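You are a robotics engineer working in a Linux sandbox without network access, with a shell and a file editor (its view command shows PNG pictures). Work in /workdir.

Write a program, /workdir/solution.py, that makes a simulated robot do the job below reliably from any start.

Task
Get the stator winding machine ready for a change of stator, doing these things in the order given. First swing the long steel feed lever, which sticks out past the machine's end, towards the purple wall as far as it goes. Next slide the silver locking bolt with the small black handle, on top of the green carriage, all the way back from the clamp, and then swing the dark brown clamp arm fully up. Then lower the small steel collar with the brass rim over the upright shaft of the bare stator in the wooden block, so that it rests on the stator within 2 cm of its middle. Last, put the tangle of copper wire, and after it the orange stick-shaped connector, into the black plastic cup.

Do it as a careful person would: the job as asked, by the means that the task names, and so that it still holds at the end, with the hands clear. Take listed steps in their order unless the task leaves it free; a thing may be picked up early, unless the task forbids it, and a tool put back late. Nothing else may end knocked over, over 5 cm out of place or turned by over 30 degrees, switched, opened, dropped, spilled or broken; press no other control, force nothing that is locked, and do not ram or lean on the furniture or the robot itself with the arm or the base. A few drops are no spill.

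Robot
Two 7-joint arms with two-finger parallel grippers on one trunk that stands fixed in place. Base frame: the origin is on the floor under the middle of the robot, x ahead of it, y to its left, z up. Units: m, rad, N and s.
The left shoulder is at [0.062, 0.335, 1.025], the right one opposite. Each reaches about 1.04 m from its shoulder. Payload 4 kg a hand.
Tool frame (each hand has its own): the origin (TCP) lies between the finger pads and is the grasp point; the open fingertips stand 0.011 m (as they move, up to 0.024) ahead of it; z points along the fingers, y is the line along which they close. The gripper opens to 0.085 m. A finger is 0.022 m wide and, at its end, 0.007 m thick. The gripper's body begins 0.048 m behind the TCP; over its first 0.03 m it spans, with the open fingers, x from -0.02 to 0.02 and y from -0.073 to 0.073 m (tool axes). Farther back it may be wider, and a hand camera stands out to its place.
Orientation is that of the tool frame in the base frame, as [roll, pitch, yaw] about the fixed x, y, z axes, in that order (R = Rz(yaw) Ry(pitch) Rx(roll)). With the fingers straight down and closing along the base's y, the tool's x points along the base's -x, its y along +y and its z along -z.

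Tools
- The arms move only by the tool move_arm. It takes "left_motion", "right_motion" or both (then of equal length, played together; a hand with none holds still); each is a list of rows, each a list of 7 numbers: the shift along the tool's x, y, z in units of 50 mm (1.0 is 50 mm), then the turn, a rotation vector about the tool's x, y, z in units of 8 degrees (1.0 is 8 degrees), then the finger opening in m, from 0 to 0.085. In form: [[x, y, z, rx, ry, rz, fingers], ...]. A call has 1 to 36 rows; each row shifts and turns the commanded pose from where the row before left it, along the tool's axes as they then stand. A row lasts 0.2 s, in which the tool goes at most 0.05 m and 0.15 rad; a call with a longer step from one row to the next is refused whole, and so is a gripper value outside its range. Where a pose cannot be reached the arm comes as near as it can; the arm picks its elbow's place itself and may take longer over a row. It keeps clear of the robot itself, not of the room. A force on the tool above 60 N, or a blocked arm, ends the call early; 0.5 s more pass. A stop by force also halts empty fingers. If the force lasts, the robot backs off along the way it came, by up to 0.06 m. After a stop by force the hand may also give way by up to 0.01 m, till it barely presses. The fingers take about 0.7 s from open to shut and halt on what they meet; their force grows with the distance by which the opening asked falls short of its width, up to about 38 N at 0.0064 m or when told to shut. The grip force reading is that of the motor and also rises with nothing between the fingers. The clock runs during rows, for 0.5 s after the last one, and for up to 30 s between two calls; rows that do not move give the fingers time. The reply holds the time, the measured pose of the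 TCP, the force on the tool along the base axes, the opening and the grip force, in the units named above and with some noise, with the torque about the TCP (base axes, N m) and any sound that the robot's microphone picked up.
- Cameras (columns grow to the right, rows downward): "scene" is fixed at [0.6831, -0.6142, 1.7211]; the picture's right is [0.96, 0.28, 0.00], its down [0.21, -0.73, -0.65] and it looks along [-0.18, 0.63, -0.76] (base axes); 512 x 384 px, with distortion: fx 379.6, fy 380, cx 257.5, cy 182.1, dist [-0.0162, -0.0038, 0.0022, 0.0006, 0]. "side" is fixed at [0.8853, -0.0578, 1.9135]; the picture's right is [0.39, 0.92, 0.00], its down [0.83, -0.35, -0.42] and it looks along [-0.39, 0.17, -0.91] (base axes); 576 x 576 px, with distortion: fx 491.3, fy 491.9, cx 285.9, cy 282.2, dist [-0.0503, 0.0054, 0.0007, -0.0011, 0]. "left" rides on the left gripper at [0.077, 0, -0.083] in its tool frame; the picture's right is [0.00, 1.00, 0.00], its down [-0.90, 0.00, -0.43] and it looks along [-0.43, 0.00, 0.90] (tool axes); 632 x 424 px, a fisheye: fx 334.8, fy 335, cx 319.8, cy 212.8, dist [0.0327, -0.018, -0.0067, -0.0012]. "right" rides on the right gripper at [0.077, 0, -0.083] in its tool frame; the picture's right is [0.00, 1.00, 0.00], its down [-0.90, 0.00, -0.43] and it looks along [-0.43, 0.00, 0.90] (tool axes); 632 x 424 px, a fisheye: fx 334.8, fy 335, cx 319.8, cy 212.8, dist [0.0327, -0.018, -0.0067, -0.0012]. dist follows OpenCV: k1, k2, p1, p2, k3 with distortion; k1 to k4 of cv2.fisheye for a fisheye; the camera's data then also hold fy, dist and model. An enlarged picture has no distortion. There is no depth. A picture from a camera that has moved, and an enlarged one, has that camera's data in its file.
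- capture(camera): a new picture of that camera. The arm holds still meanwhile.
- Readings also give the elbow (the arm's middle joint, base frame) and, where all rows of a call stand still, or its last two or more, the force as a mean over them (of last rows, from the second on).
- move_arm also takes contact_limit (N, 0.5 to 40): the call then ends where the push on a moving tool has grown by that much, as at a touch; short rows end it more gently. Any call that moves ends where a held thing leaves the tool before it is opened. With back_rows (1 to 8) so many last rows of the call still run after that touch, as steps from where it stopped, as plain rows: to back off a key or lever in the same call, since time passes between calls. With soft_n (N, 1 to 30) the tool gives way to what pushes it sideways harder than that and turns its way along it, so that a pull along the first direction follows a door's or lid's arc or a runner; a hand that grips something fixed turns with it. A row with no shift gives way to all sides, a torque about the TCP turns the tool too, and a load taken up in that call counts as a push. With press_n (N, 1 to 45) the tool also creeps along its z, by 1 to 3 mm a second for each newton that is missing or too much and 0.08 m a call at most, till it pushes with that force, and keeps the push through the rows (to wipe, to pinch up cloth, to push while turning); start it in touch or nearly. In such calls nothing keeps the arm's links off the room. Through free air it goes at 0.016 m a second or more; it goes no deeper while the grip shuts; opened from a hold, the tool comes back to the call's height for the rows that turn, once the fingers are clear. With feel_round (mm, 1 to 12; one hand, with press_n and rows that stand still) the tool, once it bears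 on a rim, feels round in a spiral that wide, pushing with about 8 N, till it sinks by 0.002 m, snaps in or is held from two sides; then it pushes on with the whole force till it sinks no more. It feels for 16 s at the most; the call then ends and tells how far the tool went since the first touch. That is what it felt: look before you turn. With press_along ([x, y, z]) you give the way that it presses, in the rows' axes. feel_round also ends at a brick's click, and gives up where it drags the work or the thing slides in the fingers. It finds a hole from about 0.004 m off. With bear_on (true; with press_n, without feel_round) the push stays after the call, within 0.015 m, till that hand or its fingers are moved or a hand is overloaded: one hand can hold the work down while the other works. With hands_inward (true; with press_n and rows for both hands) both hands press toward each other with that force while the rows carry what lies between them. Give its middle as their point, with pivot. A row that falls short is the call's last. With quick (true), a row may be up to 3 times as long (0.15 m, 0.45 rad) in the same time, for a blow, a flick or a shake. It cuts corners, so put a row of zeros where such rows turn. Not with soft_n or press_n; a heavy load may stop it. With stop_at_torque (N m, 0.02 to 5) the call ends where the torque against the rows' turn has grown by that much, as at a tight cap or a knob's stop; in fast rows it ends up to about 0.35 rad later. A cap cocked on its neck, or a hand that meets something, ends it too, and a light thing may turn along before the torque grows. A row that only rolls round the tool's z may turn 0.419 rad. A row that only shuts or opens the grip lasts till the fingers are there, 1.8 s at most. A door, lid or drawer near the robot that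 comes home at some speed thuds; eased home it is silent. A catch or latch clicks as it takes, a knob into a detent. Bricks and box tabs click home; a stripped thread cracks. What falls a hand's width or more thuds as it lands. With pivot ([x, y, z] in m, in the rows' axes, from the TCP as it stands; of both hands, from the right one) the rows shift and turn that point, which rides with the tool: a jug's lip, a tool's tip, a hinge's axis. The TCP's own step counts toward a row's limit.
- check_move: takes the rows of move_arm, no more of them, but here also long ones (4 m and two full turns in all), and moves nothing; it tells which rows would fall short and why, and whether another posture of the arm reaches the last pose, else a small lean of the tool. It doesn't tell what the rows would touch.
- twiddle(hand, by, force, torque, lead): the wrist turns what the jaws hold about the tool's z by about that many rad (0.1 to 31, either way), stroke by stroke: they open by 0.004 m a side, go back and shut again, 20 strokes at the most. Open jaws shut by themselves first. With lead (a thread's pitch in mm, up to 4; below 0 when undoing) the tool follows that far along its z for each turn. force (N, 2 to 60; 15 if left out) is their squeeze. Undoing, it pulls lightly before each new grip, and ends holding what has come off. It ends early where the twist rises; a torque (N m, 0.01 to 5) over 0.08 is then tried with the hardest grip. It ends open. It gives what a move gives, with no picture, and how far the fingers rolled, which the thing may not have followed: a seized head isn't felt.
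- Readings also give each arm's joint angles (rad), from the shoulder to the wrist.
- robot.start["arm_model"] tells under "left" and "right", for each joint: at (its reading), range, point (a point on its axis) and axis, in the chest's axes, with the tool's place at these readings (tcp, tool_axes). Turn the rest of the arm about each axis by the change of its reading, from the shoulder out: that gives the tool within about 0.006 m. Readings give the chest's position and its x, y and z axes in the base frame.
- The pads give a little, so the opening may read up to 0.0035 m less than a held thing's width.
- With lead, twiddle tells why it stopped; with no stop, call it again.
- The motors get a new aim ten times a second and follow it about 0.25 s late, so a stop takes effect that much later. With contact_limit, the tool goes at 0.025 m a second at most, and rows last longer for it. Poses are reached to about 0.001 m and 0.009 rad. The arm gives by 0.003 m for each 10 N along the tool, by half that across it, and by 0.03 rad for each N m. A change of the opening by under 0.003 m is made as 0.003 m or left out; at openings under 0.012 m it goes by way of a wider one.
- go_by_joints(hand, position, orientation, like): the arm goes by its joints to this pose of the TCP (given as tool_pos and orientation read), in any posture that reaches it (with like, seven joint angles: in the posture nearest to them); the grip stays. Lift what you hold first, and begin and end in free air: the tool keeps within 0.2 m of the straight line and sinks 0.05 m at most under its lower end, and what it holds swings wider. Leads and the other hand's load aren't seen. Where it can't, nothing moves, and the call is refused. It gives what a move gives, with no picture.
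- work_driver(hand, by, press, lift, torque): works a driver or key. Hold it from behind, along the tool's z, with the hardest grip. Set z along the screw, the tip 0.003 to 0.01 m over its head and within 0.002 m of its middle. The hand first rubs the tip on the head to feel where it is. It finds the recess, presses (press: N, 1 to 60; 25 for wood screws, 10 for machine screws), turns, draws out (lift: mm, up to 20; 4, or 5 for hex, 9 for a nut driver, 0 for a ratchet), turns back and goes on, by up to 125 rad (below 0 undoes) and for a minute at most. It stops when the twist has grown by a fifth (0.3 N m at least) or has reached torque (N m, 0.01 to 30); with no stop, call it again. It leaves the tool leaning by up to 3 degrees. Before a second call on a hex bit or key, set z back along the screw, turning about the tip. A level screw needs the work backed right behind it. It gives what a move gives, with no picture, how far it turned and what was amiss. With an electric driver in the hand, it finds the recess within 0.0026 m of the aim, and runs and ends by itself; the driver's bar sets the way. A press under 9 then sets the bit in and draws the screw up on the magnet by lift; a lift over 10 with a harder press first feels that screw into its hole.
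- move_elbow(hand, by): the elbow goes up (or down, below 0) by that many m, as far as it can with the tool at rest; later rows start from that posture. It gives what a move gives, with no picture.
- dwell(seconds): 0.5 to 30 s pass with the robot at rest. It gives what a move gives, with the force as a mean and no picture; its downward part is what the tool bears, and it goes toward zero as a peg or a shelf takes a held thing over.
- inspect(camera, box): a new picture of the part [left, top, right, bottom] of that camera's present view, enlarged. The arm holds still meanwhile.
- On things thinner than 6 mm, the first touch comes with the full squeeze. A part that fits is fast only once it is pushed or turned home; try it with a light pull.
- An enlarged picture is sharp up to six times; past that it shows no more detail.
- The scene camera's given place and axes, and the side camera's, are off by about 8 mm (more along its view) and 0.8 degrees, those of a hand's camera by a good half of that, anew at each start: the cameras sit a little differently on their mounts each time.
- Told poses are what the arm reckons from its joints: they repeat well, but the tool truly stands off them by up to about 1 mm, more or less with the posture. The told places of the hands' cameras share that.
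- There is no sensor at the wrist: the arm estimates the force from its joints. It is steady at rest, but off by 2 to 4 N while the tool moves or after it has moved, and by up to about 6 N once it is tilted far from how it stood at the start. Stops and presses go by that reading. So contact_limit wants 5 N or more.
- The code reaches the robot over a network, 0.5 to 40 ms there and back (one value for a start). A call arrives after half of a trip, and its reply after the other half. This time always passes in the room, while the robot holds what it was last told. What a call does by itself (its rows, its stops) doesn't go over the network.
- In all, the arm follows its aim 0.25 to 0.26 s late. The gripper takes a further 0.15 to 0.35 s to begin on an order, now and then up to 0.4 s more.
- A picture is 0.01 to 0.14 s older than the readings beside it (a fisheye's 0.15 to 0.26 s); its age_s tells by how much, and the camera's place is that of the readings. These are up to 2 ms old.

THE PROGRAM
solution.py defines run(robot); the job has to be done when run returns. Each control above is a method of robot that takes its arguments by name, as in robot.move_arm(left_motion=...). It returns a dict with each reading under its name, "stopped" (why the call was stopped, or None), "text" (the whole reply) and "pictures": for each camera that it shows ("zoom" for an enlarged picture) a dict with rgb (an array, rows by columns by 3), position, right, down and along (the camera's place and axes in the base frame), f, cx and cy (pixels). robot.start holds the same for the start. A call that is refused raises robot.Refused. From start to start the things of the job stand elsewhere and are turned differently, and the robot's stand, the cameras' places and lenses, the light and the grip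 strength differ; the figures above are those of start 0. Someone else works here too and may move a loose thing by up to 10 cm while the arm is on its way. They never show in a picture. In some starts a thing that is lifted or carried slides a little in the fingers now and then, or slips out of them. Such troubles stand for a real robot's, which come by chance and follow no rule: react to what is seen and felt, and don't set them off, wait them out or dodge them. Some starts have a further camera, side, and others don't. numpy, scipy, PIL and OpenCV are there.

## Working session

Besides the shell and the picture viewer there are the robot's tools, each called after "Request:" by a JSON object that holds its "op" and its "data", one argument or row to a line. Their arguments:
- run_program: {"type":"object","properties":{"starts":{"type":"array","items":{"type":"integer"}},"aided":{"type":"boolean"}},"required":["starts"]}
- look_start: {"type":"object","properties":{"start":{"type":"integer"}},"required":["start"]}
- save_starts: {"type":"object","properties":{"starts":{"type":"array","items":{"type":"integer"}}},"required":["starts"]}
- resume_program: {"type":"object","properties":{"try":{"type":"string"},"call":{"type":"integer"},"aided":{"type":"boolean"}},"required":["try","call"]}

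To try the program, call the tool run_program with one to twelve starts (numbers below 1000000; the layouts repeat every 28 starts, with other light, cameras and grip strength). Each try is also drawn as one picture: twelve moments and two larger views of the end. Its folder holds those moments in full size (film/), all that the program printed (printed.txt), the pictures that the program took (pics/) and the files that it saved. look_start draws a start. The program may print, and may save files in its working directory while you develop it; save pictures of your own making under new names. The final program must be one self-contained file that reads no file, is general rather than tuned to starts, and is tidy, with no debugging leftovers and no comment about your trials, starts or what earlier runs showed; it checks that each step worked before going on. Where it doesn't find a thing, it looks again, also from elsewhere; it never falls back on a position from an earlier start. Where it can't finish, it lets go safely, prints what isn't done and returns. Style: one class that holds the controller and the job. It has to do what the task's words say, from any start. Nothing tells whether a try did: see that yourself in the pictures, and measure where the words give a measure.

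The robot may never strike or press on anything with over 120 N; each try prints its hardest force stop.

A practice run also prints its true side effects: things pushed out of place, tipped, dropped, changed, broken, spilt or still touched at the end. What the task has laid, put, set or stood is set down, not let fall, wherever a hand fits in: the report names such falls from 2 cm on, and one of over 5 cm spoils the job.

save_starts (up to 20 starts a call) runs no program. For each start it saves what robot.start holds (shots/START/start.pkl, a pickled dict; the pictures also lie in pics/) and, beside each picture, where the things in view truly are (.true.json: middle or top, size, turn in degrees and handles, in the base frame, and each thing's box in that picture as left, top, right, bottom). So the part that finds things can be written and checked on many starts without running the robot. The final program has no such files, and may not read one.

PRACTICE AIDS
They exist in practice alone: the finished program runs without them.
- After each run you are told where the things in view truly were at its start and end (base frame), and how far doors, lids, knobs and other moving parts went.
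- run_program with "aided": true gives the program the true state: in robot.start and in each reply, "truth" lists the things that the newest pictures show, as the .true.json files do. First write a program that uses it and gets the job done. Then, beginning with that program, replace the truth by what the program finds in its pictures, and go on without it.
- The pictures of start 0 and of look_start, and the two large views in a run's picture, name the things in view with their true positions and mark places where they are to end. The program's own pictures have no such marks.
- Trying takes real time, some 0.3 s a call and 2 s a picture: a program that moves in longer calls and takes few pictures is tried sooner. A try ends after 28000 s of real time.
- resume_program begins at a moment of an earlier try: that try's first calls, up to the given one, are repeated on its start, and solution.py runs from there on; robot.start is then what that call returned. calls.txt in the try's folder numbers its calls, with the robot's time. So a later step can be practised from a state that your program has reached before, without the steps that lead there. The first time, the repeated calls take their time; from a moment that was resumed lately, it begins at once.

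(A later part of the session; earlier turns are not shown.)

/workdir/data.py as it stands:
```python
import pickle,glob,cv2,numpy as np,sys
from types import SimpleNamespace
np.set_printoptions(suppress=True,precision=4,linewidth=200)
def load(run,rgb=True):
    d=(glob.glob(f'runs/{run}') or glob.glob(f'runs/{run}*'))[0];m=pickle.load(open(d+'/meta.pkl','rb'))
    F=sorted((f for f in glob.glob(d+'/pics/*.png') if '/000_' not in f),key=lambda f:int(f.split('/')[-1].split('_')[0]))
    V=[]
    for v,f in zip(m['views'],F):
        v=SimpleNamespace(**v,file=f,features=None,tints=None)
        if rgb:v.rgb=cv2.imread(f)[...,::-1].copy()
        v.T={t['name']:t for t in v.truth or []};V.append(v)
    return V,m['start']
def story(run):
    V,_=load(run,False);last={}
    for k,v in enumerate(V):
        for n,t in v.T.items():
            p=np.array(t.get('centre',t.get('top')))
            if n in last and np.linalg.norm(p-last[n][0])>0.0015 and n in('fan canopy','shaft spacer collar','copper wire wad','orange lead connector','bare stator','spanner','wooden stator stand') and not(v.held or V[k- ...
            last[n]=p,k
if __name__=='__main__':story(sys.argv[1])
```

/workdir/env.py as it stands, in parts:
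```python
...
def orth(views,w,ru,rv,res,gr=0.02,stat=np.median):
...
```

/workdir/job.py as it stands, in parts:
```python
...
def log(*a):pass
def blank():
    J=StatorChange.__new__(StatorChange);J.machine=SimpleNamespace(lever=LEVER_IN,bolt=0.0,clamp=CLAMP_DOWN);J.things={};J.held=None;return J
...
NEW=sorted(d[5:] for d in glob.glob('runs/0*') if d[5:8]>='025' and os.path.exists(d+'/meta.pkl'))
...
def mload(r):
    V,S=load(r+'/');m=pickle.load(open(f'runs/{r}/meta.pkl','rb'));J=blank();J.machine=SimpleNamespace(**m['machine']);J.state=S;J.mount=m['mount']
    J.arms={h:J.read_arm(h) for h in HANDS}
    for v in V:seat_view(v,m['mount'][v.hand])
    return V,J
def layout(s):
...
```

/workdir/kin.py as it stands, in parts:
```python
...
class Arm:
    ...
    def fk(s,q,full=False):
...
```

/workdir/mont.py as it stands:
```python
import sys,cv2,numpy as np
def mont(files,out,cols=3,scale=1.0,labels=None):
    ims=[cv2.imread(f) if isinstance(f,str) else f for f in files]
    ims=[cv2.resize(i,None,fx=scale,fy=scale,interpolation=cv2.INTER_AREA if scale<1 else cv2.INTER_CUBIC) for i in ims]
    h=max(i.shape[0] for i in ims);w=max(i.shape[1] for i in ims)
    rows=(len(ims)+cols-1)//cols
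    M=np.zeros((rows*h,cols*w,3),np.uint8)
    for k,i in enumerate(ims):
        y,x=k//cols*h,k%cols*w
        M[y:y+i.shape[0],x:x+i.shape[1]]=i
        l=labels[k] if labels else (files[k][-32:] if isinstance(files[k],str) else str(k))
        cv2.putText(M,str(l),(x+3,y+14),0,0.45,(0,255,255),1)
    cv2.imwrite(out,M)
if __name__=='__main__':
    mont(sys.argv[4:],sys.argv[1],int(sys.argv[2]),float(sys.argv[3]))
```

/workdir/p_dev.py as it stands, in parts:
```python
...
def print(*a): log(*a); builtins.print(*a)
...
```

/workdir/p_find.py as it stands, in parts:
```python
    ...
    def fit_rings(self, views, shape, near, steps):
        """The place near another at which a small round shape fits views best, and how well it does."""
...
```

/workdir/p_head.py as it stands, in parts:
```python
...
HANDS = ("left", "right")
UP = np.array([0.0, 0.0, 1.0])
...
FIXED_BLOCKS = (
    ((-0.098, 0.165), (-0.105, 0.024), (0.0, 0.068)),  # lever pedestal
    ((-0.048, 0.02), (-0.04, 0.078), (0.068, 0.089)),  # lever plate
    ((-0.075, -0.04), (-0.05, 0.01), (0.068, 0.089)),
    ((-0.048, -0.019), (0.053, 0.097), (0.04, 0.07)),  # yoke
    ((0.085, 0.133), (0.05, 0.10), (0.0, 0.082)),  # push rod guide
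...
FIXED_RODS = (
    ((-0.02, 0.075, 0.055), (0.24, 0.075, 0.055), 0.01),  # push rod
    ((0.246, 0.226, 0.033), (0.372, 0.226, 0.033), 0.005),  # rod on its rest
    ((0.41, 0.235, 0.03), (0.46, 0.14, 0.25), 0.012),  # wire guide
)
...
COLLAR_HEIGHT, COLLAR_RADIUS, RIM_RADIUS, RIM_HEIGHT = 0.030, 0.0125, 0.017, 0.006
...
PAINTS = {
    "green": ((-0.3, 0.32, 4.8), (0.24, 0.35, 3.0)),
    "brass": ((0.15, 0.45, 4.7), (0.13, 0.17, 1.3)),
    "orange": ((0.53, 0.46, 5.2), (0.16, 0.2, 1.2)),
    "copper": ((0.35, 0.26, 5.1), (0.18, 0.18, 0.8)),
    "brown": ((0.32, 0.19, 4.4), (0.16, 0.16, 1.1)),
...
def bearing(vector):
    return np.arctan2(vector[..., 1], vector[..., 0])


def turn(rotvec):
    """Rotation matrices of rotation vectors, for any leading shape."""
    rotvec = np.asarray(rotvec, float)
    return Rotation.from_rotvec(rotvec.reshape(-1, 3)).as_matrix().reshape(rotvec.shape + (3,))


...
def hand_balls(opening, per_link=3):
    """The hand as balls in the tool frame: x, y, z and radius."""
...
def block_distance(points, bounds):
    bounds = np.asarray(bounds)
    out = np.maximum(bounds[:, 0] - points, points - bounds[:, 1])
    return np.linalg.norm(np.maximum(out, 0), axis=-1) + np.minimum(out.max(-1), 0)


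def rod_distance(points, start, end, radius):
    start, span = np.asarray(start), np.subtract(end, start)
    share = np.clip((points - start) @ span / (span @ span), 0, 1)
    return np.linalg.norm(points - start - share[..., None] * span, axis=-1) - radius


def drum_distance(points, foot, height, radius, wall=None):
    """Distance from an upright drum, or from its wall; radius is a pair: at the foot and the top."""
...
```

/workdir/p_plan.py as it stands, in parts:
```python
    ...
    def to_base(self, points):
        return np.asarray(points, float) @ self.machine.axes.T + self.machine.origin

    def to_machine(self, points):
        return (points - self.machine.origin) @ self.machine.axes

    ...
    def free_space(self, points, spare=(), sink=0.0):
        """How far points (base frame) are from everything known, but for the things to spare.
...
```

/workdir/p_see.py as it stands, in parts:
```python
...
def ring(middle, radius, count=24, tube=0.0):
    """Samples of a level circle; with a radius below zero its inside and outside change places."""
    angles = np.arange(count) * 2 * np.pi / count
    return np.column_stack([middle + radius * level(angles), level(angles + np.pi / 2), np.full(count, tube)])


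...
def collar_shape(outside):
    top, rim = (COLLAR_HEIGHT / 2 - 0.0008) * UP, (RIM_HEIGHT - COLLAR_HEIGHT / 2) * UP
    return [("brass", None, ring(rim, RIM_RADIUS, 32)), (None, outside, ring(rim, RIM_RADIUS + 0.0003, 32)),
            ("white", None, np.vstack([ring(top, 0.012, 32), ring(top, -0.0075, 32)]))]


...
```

View /workdir/v/a.png

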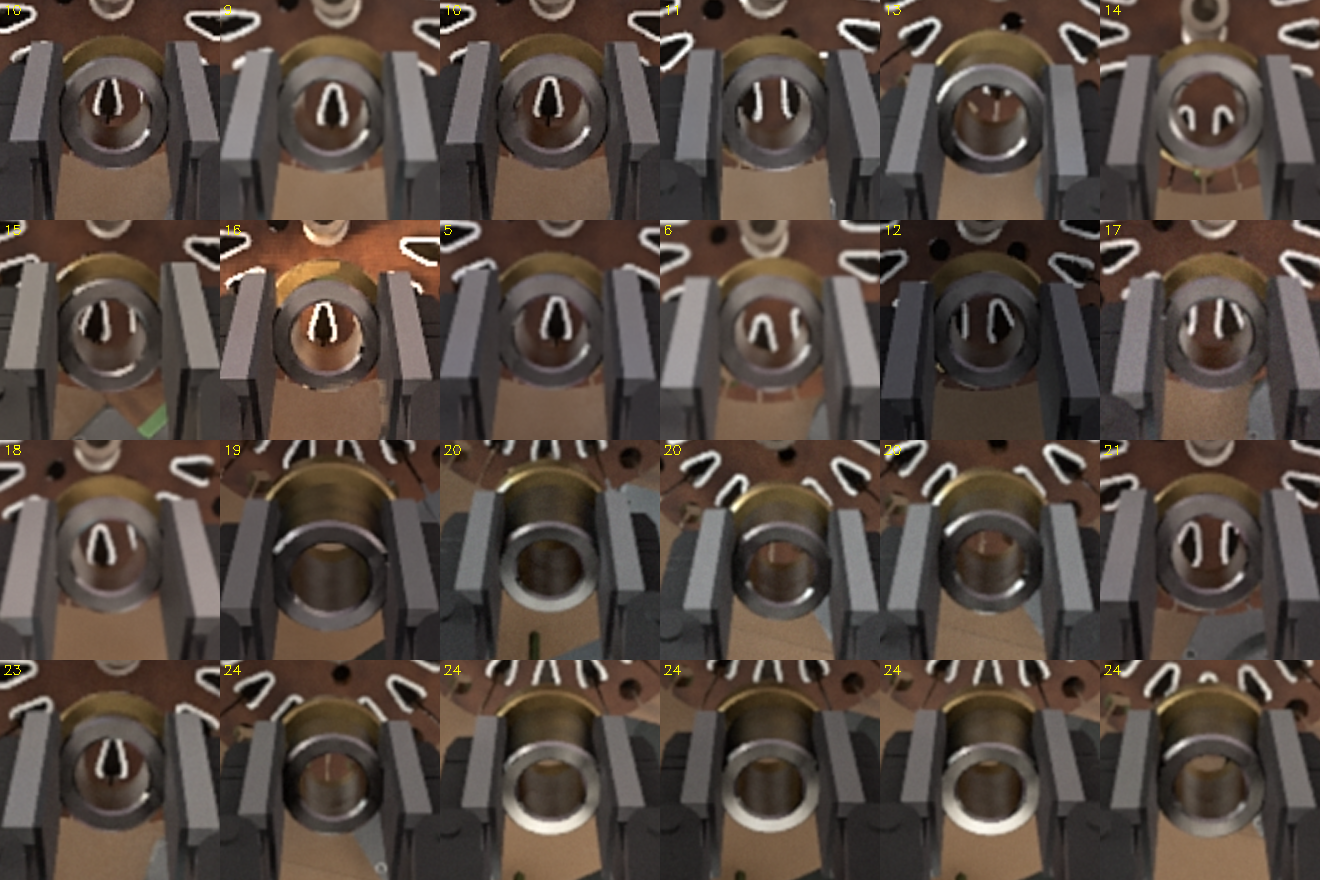

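```bash
cd /workdir; cat > t35.py <<'E'
from job import *
P=pickle.load(open('v/sight.pkl','rb'));J=blank()
def mk(ro,ri,dz,paint,extra=False):
    top,rim=(COLLAR_HEIGHT/2-dz)*UP,(RIM_HEIGHT-COLLAR_HEIGHT/2)*UP
    rings=np.vstack([ring(top,ro,32),ring(top,-ri,32)])
    return [("brass",None,ring(rim,RIM_RADIUS,32)),(None,'brown',ring(rim,RIM_RADIUS+0.0003,32)),(paint,None,rings)]+[(None,None,rings)]*extra
def ev(tag,sh):
    D=[];Q=[];H=[]
    for r,a,b,top,c,hit in P:
        f=[J.fit_rings([v],sh,c-a.tool[:3]+v.tool[:3],[.001,.001,0]) for v in(a,b)];A=turn(a.tool[5]*UP)
        o=[x[0]-v.tool[:3] for x,v in zip(f,(a,b))];D.append(((o[0]-o[1])@A)[:2]);Q+=[x[1] for x in f]
        if hit is not None and np.linalg.norm(a.tool[3:5])>0.4:H.append(((hit-(top-np.mean(o,0)))@A)[:2])
    print(tag,'q %.2f min %.2f'%(np.mean(Q),np.min(Q)),'diff',(np.sqrt(np.mean(np.square(D),0))*1e3).round(2),'hit',(np.mean(H,0)*1e3).round(2),(np.std(H,0)*1e3).round(2),flush=True)
ev('old',collar_shape('brown'))
for m,s in (((0.03,0,4.5),(0.13,0.14,2)),((0.02,-0.02,4.5),(0.1,0.1,2)),((0.02,-0.02,4.5),(0.08,0.08,3))):
    PAINTS['steel']=(m,s);ev(str(s),mk(0.012,0.0075,0.0008,'steel'))
PAINTS['steel']=((0.02,-0.02,4.5),(0.1,0.1,2))
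for ro,ri,dz in((.0125,.008,.0004),(.0122,.008,.0004),(.0122,.0082,.0),(.0125,.0077,.0004)):ev((ro,ri,dz),mk(ro,ri,dz,'steel'))
ev('extra',mk(.0123,.008,.0004,'steel',True))
E
python3 t35.py
```

```text
old q 0.25 min 0.08 diff [0.8  1.16] hit [0.14 0.16] [0.41 0.53]
(0.13, 0.14, 2) q 0.37 min 0.17 diff [0.46 0.42] hit [0.4  0.14] [0.37 0.38]
(0.1, 0.1, 2) q 0.32 min 0.16 diff [0.93 0.49] hit [0.24 0.22] [0.41 0.49]
(0.08, 0.08, 3) q 0.27 min 0.12 diff [0.95 0.52] hit [0.08 0.2 ] [0.4  0.57]
(0.0125, 0.008, 0.0004) q 0.29 min 0.13 diff [0.75 0.64] hit [0.11 0.1 ] [0.41 0.49]
(0.0122, 0.008, 0.0004) q 0.30 min 0.14 diff [0.81 0.52] hit [0.23 0.1 ] [0.39 0.39]
(0.0122, 0.0082, 0.0) q 0.29 min 0.13 diff [0.94 0.65] hit [0.17 0.06] [0.37 0.37]
(0.0125, 0.0077, 0.0004) q 0.29 min 0.15 diff [0.78 0.5 ] hit [0.14 0.23] [0.46 0.53]
extra q 0.38 min 0.25 diff [0.48 0.4 ] hit [0.32 0.1 ] [0.39 0.43]
```

```bash
cd /workdir; sed -i '/^ev(.old/,$d' t35.py; cat >> t35.py <<'E'
for m,s in (((0.03,0,4.5),(0.13,0.14,2)),((0.0,-0.04,4.5),(0.16,0.16,3)),((0.02,-0.02,4.5),(0.18,0.18,3)),((0.02,-0.04,4.5),(0.2,0.14,3))):
    PAINTS['steel']=(m,s)
    ev(str(s),mk(0.0122,0.008,0.0004,'steel'));ev('   extra',mk(0.0122,0.008,0.0004,'steel',True))
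E
python3 t35.py
```

```text
(0.13, 0.14, 2) q 0.34 min 0.19 diff [0.69 0.64] hit [ 0.28 -0.  ] [0.36 0.39]
   extra q 0.41 min 0.28 diff [0.35 0.51] hit [ 0.36 -0.01] [0.37 0.35]
(0.16, 0.16, 3) q 0.32 min 0.17 diff [0.66 0.59] hit [0.28 0.02] [0.37 0.39]
   extra q 0.40 min 0.26 diff [0.35 0.47] hit [0.35 0.01] [0.38 0.38]
(0.18, 0.18, 3) q 0.32 min 0.18 diff [0.7  0.66] hit [ 0.25 -0.02] [0.37 0.35]
   extra q 0.40 min 0.28 diff [0.46 0.5 ] hit [ 0.36 -0.05] [0.39 0.39]
(0.2, 0.14, 3) q 0.33 min 0.16 diff [0.76 0.7 ] hit [ 0.24 -0.01] [0.38 0.37]
   extra q 0.40 min 0.26 diff [0.46 0.49] hit [ 0.35 -0.02] [0.36 0.39]
```

```bash
cd /workdir; cat > t36.py <<'E'
from job import *
from kin import Arm
S=pickle.load(open('shots/0/start.pkl','rb'));A={h[0]:Arm(S,h) for h in HANDS}
rows=[]
for r in NEW:
    prev={}
    for l in open(f'runs/{r}/log.txt'):
        m=re.match(r'  \[(\d+)\] t\d+ ([lr]) n(\d+) .* q(\[[^\]]*\])(.*)',l)
        if not m:continue
        h=m[2];q=np.array(eval(m[4]));p,R,P,_=A[h].fk(q,True);w=P[5]-P[1];bad='out of reach' in m[5]
        side=1 if h=='r' else -1
        if bad and not(h in prev and prev[h]):print(r[9:],m[1],h,q,'cross %.2f len %.2f'%(side*bearing(w),np.linalg.norm(w)),'wrist',P[5].round(2),'elbow',P[3].round(2))
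        prev[h]=bad;rows.append((side*bearing(w),np.linalg.norm(w),bad,*q))
R=np.array(rows);G=R[R[:,2]==0];print(np.percentile(G,[0,0.5,2,50,98,99.5,100],axis=0).round(2))
E
python3 t36.py
```

```text
10 172 l [-0.4  1.4 -2.1  1.  -1.5 -1.8  3.1] cross -0.03 len 0.65 wrist [0.66 0.35 1.27] elbow [0.44 0.5  1.1 ]
10 200 l [-0.8  1.5 -2.1  1.7 -1.5 -1.4  3.1] cross -0.19 len 0.49 wrist [0.5  0.42 1.22] elbow [0.34 0.64 1.06]
10 219 l [-0.8  1.5 -2.   1.7 -1.6 -1.3  3.1] cross -0.17 len 0.49 wrist [0.51 0.41 1.19] elbow [0.34 0.64 1.06]
10 238 l [-0.8  1.5 -2.1  1.7 -1.5 -1.4  3.1] cross -0.19 len 0.49 wrist [0.5  0.42 1.22] elbow [0.34 0.64 1.06]
10 257 l [-0.8  1.5 -2.1  1.7 -1.5 -1.4  3.1] cross -0.19 len 0.49 wrist [0.5  0.42 1.22] elbow [0.34 0.64 1.06]
10 276 l [-0.8  1.5 -2.1  1.7 -1.5 -1.4  3.1] cross -0.19 len 0.49 wrist [0.5  0.42 1.22] elbow [0.34 0.64 1.06]
10 295 l [-0.8  1.5 -2.1  1.7 -1.5 -1.4  3.1] cross -0.19 len 0.49 wrist [0.5  0.42 1.22] elbow [0.34 0.64 1.06]
10 314 l [-0.8  1.5 -2.1  1.7 -1.5 -1.4  3.1] cross -0.19 len 0.49 wrist [0.5  0.42 1.22] elbow [0.34 0.64 1.06]
10 333 l [-0.8  1.5 -2.1  1.7 -1.5 -1.4  3.1] cross -0.19 len 0.49 wrist [0.5  0.42 1.22] elbow [0.34 0.64 1.06]
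10 352 l [-0.8  1.5 -2.   1.7 -1.6 -1.4  3.1] cross -0.17 len 0.49 wrist [0.51 0.41 1.19] elbow [0.34 0.64 1.06]
10 371 l [-0.8  1.5 -2.   1.7 -1.6 -1.3  3.1] cross -0.17 len 0.49 wrist [0.51 0.41 1.19] elbow [0.34 0.64 1.06]
10 390 l [-0.8  1.5 -2.1  1.7 -1.5 -1.4  3.1] cross -0.19 len 0.49 wrist [0.5  0.42 1.22] elbow [0.34 0.64 1.06]
14 226 r [ 1.7  1.3  0.8  0.8  0.6  1.3 -0.9] cross 1.46 len 0.68 wrist [0.14 0.35 1.04] elbow [0.01 0.07 1.13]
14 249 r [ 0.1  1.1  0.7  2.3 -1.8  2.1  3.1] cross -0.40 len 0.32 wrist [ 0.35 -0.45  0.95] elbow [ 0.44 -0.3   1.21]
16 335 l [ 0.1  0.4 -0.2  2.5 -0.1 -0.8 -0.9] cross 0.29 len 0.25 wrist [0.29 0.27 1.11] elbow [0.22 0.32 1.41]
16 381 l [-0.1  0.9 -1.   2.5  2.4  1.6 -3.1] cross 0.60 len 0.25 wrist [0.26 0.2  1.06] elbow [0.38 0.37 1.29]
16 402 l [-1.4  0.7 -1.5  2.5  2.2  0.7 -1.5] cross -0.37 len 0.25 wrist [0.25 0.41 1.15] elbow [0.09 0.59 1.35]
16 419 r [ 1.   1.3 -1.   1.3 -0.8 -1.6  0.5] cross 1.45 len 0.59 wrist [0.13 0.25 1.01] elbow [0.29 0.01 1.14]
16 420 l [-1.   0.5 -1.3  1.   0.6  1.8 -0.4] cross -0.35 len 0.64 wrist [0.45 0.48 1.51] elbow [0.16 0.5  1.4 ]
16 445 r [-0.2  0.7 -1.1  2.4 -0.9 -1.6  1.4] cross 0.59 len 0.28 wrist [ 0.28 -0.19  1.11] elbow [ 0.32 -0.39  1.35]
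16 479 l [ 0.5  0.7 -0.7  1.6  1.5  1.1 -1.2] cross 0.94 len 0.52 wrist [ 0.35 -0.06  1.19] elbow [0.3  0.21 1.35]
16 483 r [ 0.5  1.  -1.   2.5 -1.1 -1.8  0.6] cross 1.19 len 0.25 wrist [ 0.15 -0.1   1.04] elbow [ 0.37 -0.17  1.26]
16 509 r [ 0.1  1.1 -1.5  0.9 -1.6 -1.3  3.1] cross 0.51 len 0.66 wrist [ 0.59 -0.04  1.3 ] elbow [ 0.43 -0.3   1.22]
6 173 l [ 1.5  1.2  1.4  2.5  0.4 -0.8 -2.4] cross 0.67 len 0.26 wrist [0.27 0.17 1.04] elbow [ 0.1  -0.06  1.17]
12 157 l [-0.9  0.5 -1.   2.5 -2.8  0.5  3.1] cross -0.12 len 0.25 wrist [0.28 0.36 1.13] elbow [0.18 0.49 1.4 ]
12 168 r [ 1.4  1.3 -0.2  1.   1.5  1.7 -1.4] cross 1.49 len 0.65 wrist [0.12 0.31 0.94] elbow [0.13 0.07 1.14]
12 180 l [-1.   1.6 -2.1  2.  -1.6 -1.2  3.1] cross -0.33 len 0.40 wrist [0.41 0.45 1.17] elbow [0.27 0.69 1.02]
12 183 l [ 0.8  1.  -0.9  0.7 -1.7 -2.   1.3] cross 1.05 len 0.69 wrist [ 0.38 -0.22  1.28] elbow [0.31 0.08 1.26]
12 186 l [ 0.8  1.  -0.9  0.7 -1.7 -2.   1.3] cross 1.05 len 0.69 wrist [ 0.38 -0.22  1.28] elbow [0.31 0.08 1.26]
12 215 l [-0.5  1.5 -2.2  1.7 -1.6 -1.9  2.7] cross 0.08 len 0.49 wrist [0.49 0.3  1.24] elbow [0.42 0.54 1.06]
12 219 l [-0.5  0.2 -0.2  1.1 -3.1 -1.6  3. ] cross -0.34 len 0.63 wrist [0.42 0.46 1.52] elbow [0.13 0.37 1.44]
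17 174 l [ 1.6  1.1  0.3  1.3  1.1  1.2 -1.8] cross 1.46 len 0.59 wrist [ 0.13 -0.26  0.99] elbow [ 0.05 -0.05  1.21]
17 184 r [-1.   0.5 -0.3  2.5 -1.7  1.2  2.2] cross -0.75 len 0.25 wrist [ 0.23 -0.5   1.09] elbow [ 0.16 -0.5   1.39]
18 199 l [-1.2  1.3 -1.6  2.5 -0.7 -0.5  1. ] cross -0.35 len 0.25 wrist [0.28 0.41 1.09] elbow [0.2  0.71 1.14]
24 305 l [-0.1  1.3 -2.1  0.9 -1.5 -1.8  3.1] cross 0.24 len 0.66 wrist [0.63 0.19 1.32] elbow [0.46 0.39 1.14]
24 307 l [-0.1  1.3 -2.1  0.9 -1.5 -1.8  3.1] cross 0.24 len 0.66 wrist [0.63 0.19 1.32] elbow [0.46 0.39 1.14]
24 513 l [-0.   1.3 -1.9  0.9 -1.6 -1.8  3.1] cross 0.37 len 0.66 wrist [0.63 0.11 1.28] elbow [0.46 0.34 1.14]
24 517 l [-1.1  1.7 -1.7  2.5 -0.6 -0.9  1.2] cross -0.30 len 0.25 wrist [0.29 0.41 1.04] elbow [0.24 0.71 0.98]
24 735 l [-0.5  1.5 -2.1  1.6 -1.5 -1.5  3.1] cross 0.08 len 0.51 wrist [0.53 0.3  1.22] elbow [0.42 0.54 1.06]
24 944 l [-1.1  1.3 -1.5  2.5 -0.2 -0.7  0.6] cross -0.26 len 0.25 wrist [0.29 0.4  1.07] elbow [0.23 0.7  1.14]
[[-0.99  0.25  0.   -1.9   0.   -2.1   0.4  -3.   -2.1  -3.1 ]
 [-0.56  0.34  0.   -1.31  0.2  -1.81  0.5  -2.1  -1.9  -2.5 ]
 [-0.41  0.4   0.   -1.1   0.2  -1.8   0.7  -2.1  -1.8  -2.  ]
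 [ 0.42  0.59  0.    0.    0.6  -0.4   1.3   0.    1.    0.2 ]
 [ 1.04  0.69  0.    1.1   1.5   0.6   2.    1.    1.7   2.5 ]
 [ 1.32  0.71  0.    1.6   1.6   1.1   2.2   1.41  1.8   2.9 ]
 [ 1.53  0.72  0.    2.    1.9   1.6   2.5   2.8   1.9   3.1 ]]
```

```bash
cd /workdir; cat > t37.py <<'E'
from job import *
import time
J=layout(22);P=J.to_base(np.random.rand(36000,3)*0.3)
def T(f):
    t=time.process_time();[f() for _ in range(5)];return (time.process_time()-t)/5/len(P)*1e9
print(T(lambda:J.free_space(P)))
F=np.asfortranarray(P);F32=F.astype(np.float32);b=FIXED_BLOCKS[0]
print(T(lambda:block_distance(P,b)),T(lambda:block_distance(F,b)),T(lambda:block_distance(F32,np.float32(b))))
r=FIXED_RODS[0]
print(T(lambda:rod_distance(P,*r)),T(lambda:rod_distance(F,*r)),T(lambda:drum_distance(P,P[0],.1,(.1,.2))),T(lambda:drum_distance(F,P[0],.1,(.1,.2))))
print(len(hand_balls(0.03)))
import json
for s in range(0,28,3):
    J=layout(s)
    for f in glob.glob(f'shots/{s}/pics/*.true.json'):
        d=json.load(open(f));d=d['things'] if isinstance(d,dict) else d
        t=[t for t in d if t['name']=='spanner']
        if t:print(s,J.to_machine(np.array(t[0]['centre'])),t[0].get('size'),t[0]['yaw']);break
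E
python3 t37.py; python3 -c "import numpy;print(numpy.__version__)"
```

```text
7098.8867055555575
142.30337222222258 30.203816666666643 12.972794444442314
75.20679999999885 50.32104999999929 81.93950555555544 44.421911111109445
75
2.3.5
```

```bash
cd /workdir; cat > t38.py <<'E'
from job import *
W=[]
for r in NEW[2:16:2]:
    V,J=mload(r);W+=[(v,J.machine.origin) for v in V if v.hand=='left' and v.tag[0]=='look' and v.tag[1] in('survey','look_at_part:clamp')]
im=orth(W,0.004,(-0.13,0.42),(-0.02,0.3),0.00042)
cv2.imwrite('v/a.png',im)
E
python3 t38.py
```

```text
(no output)
```

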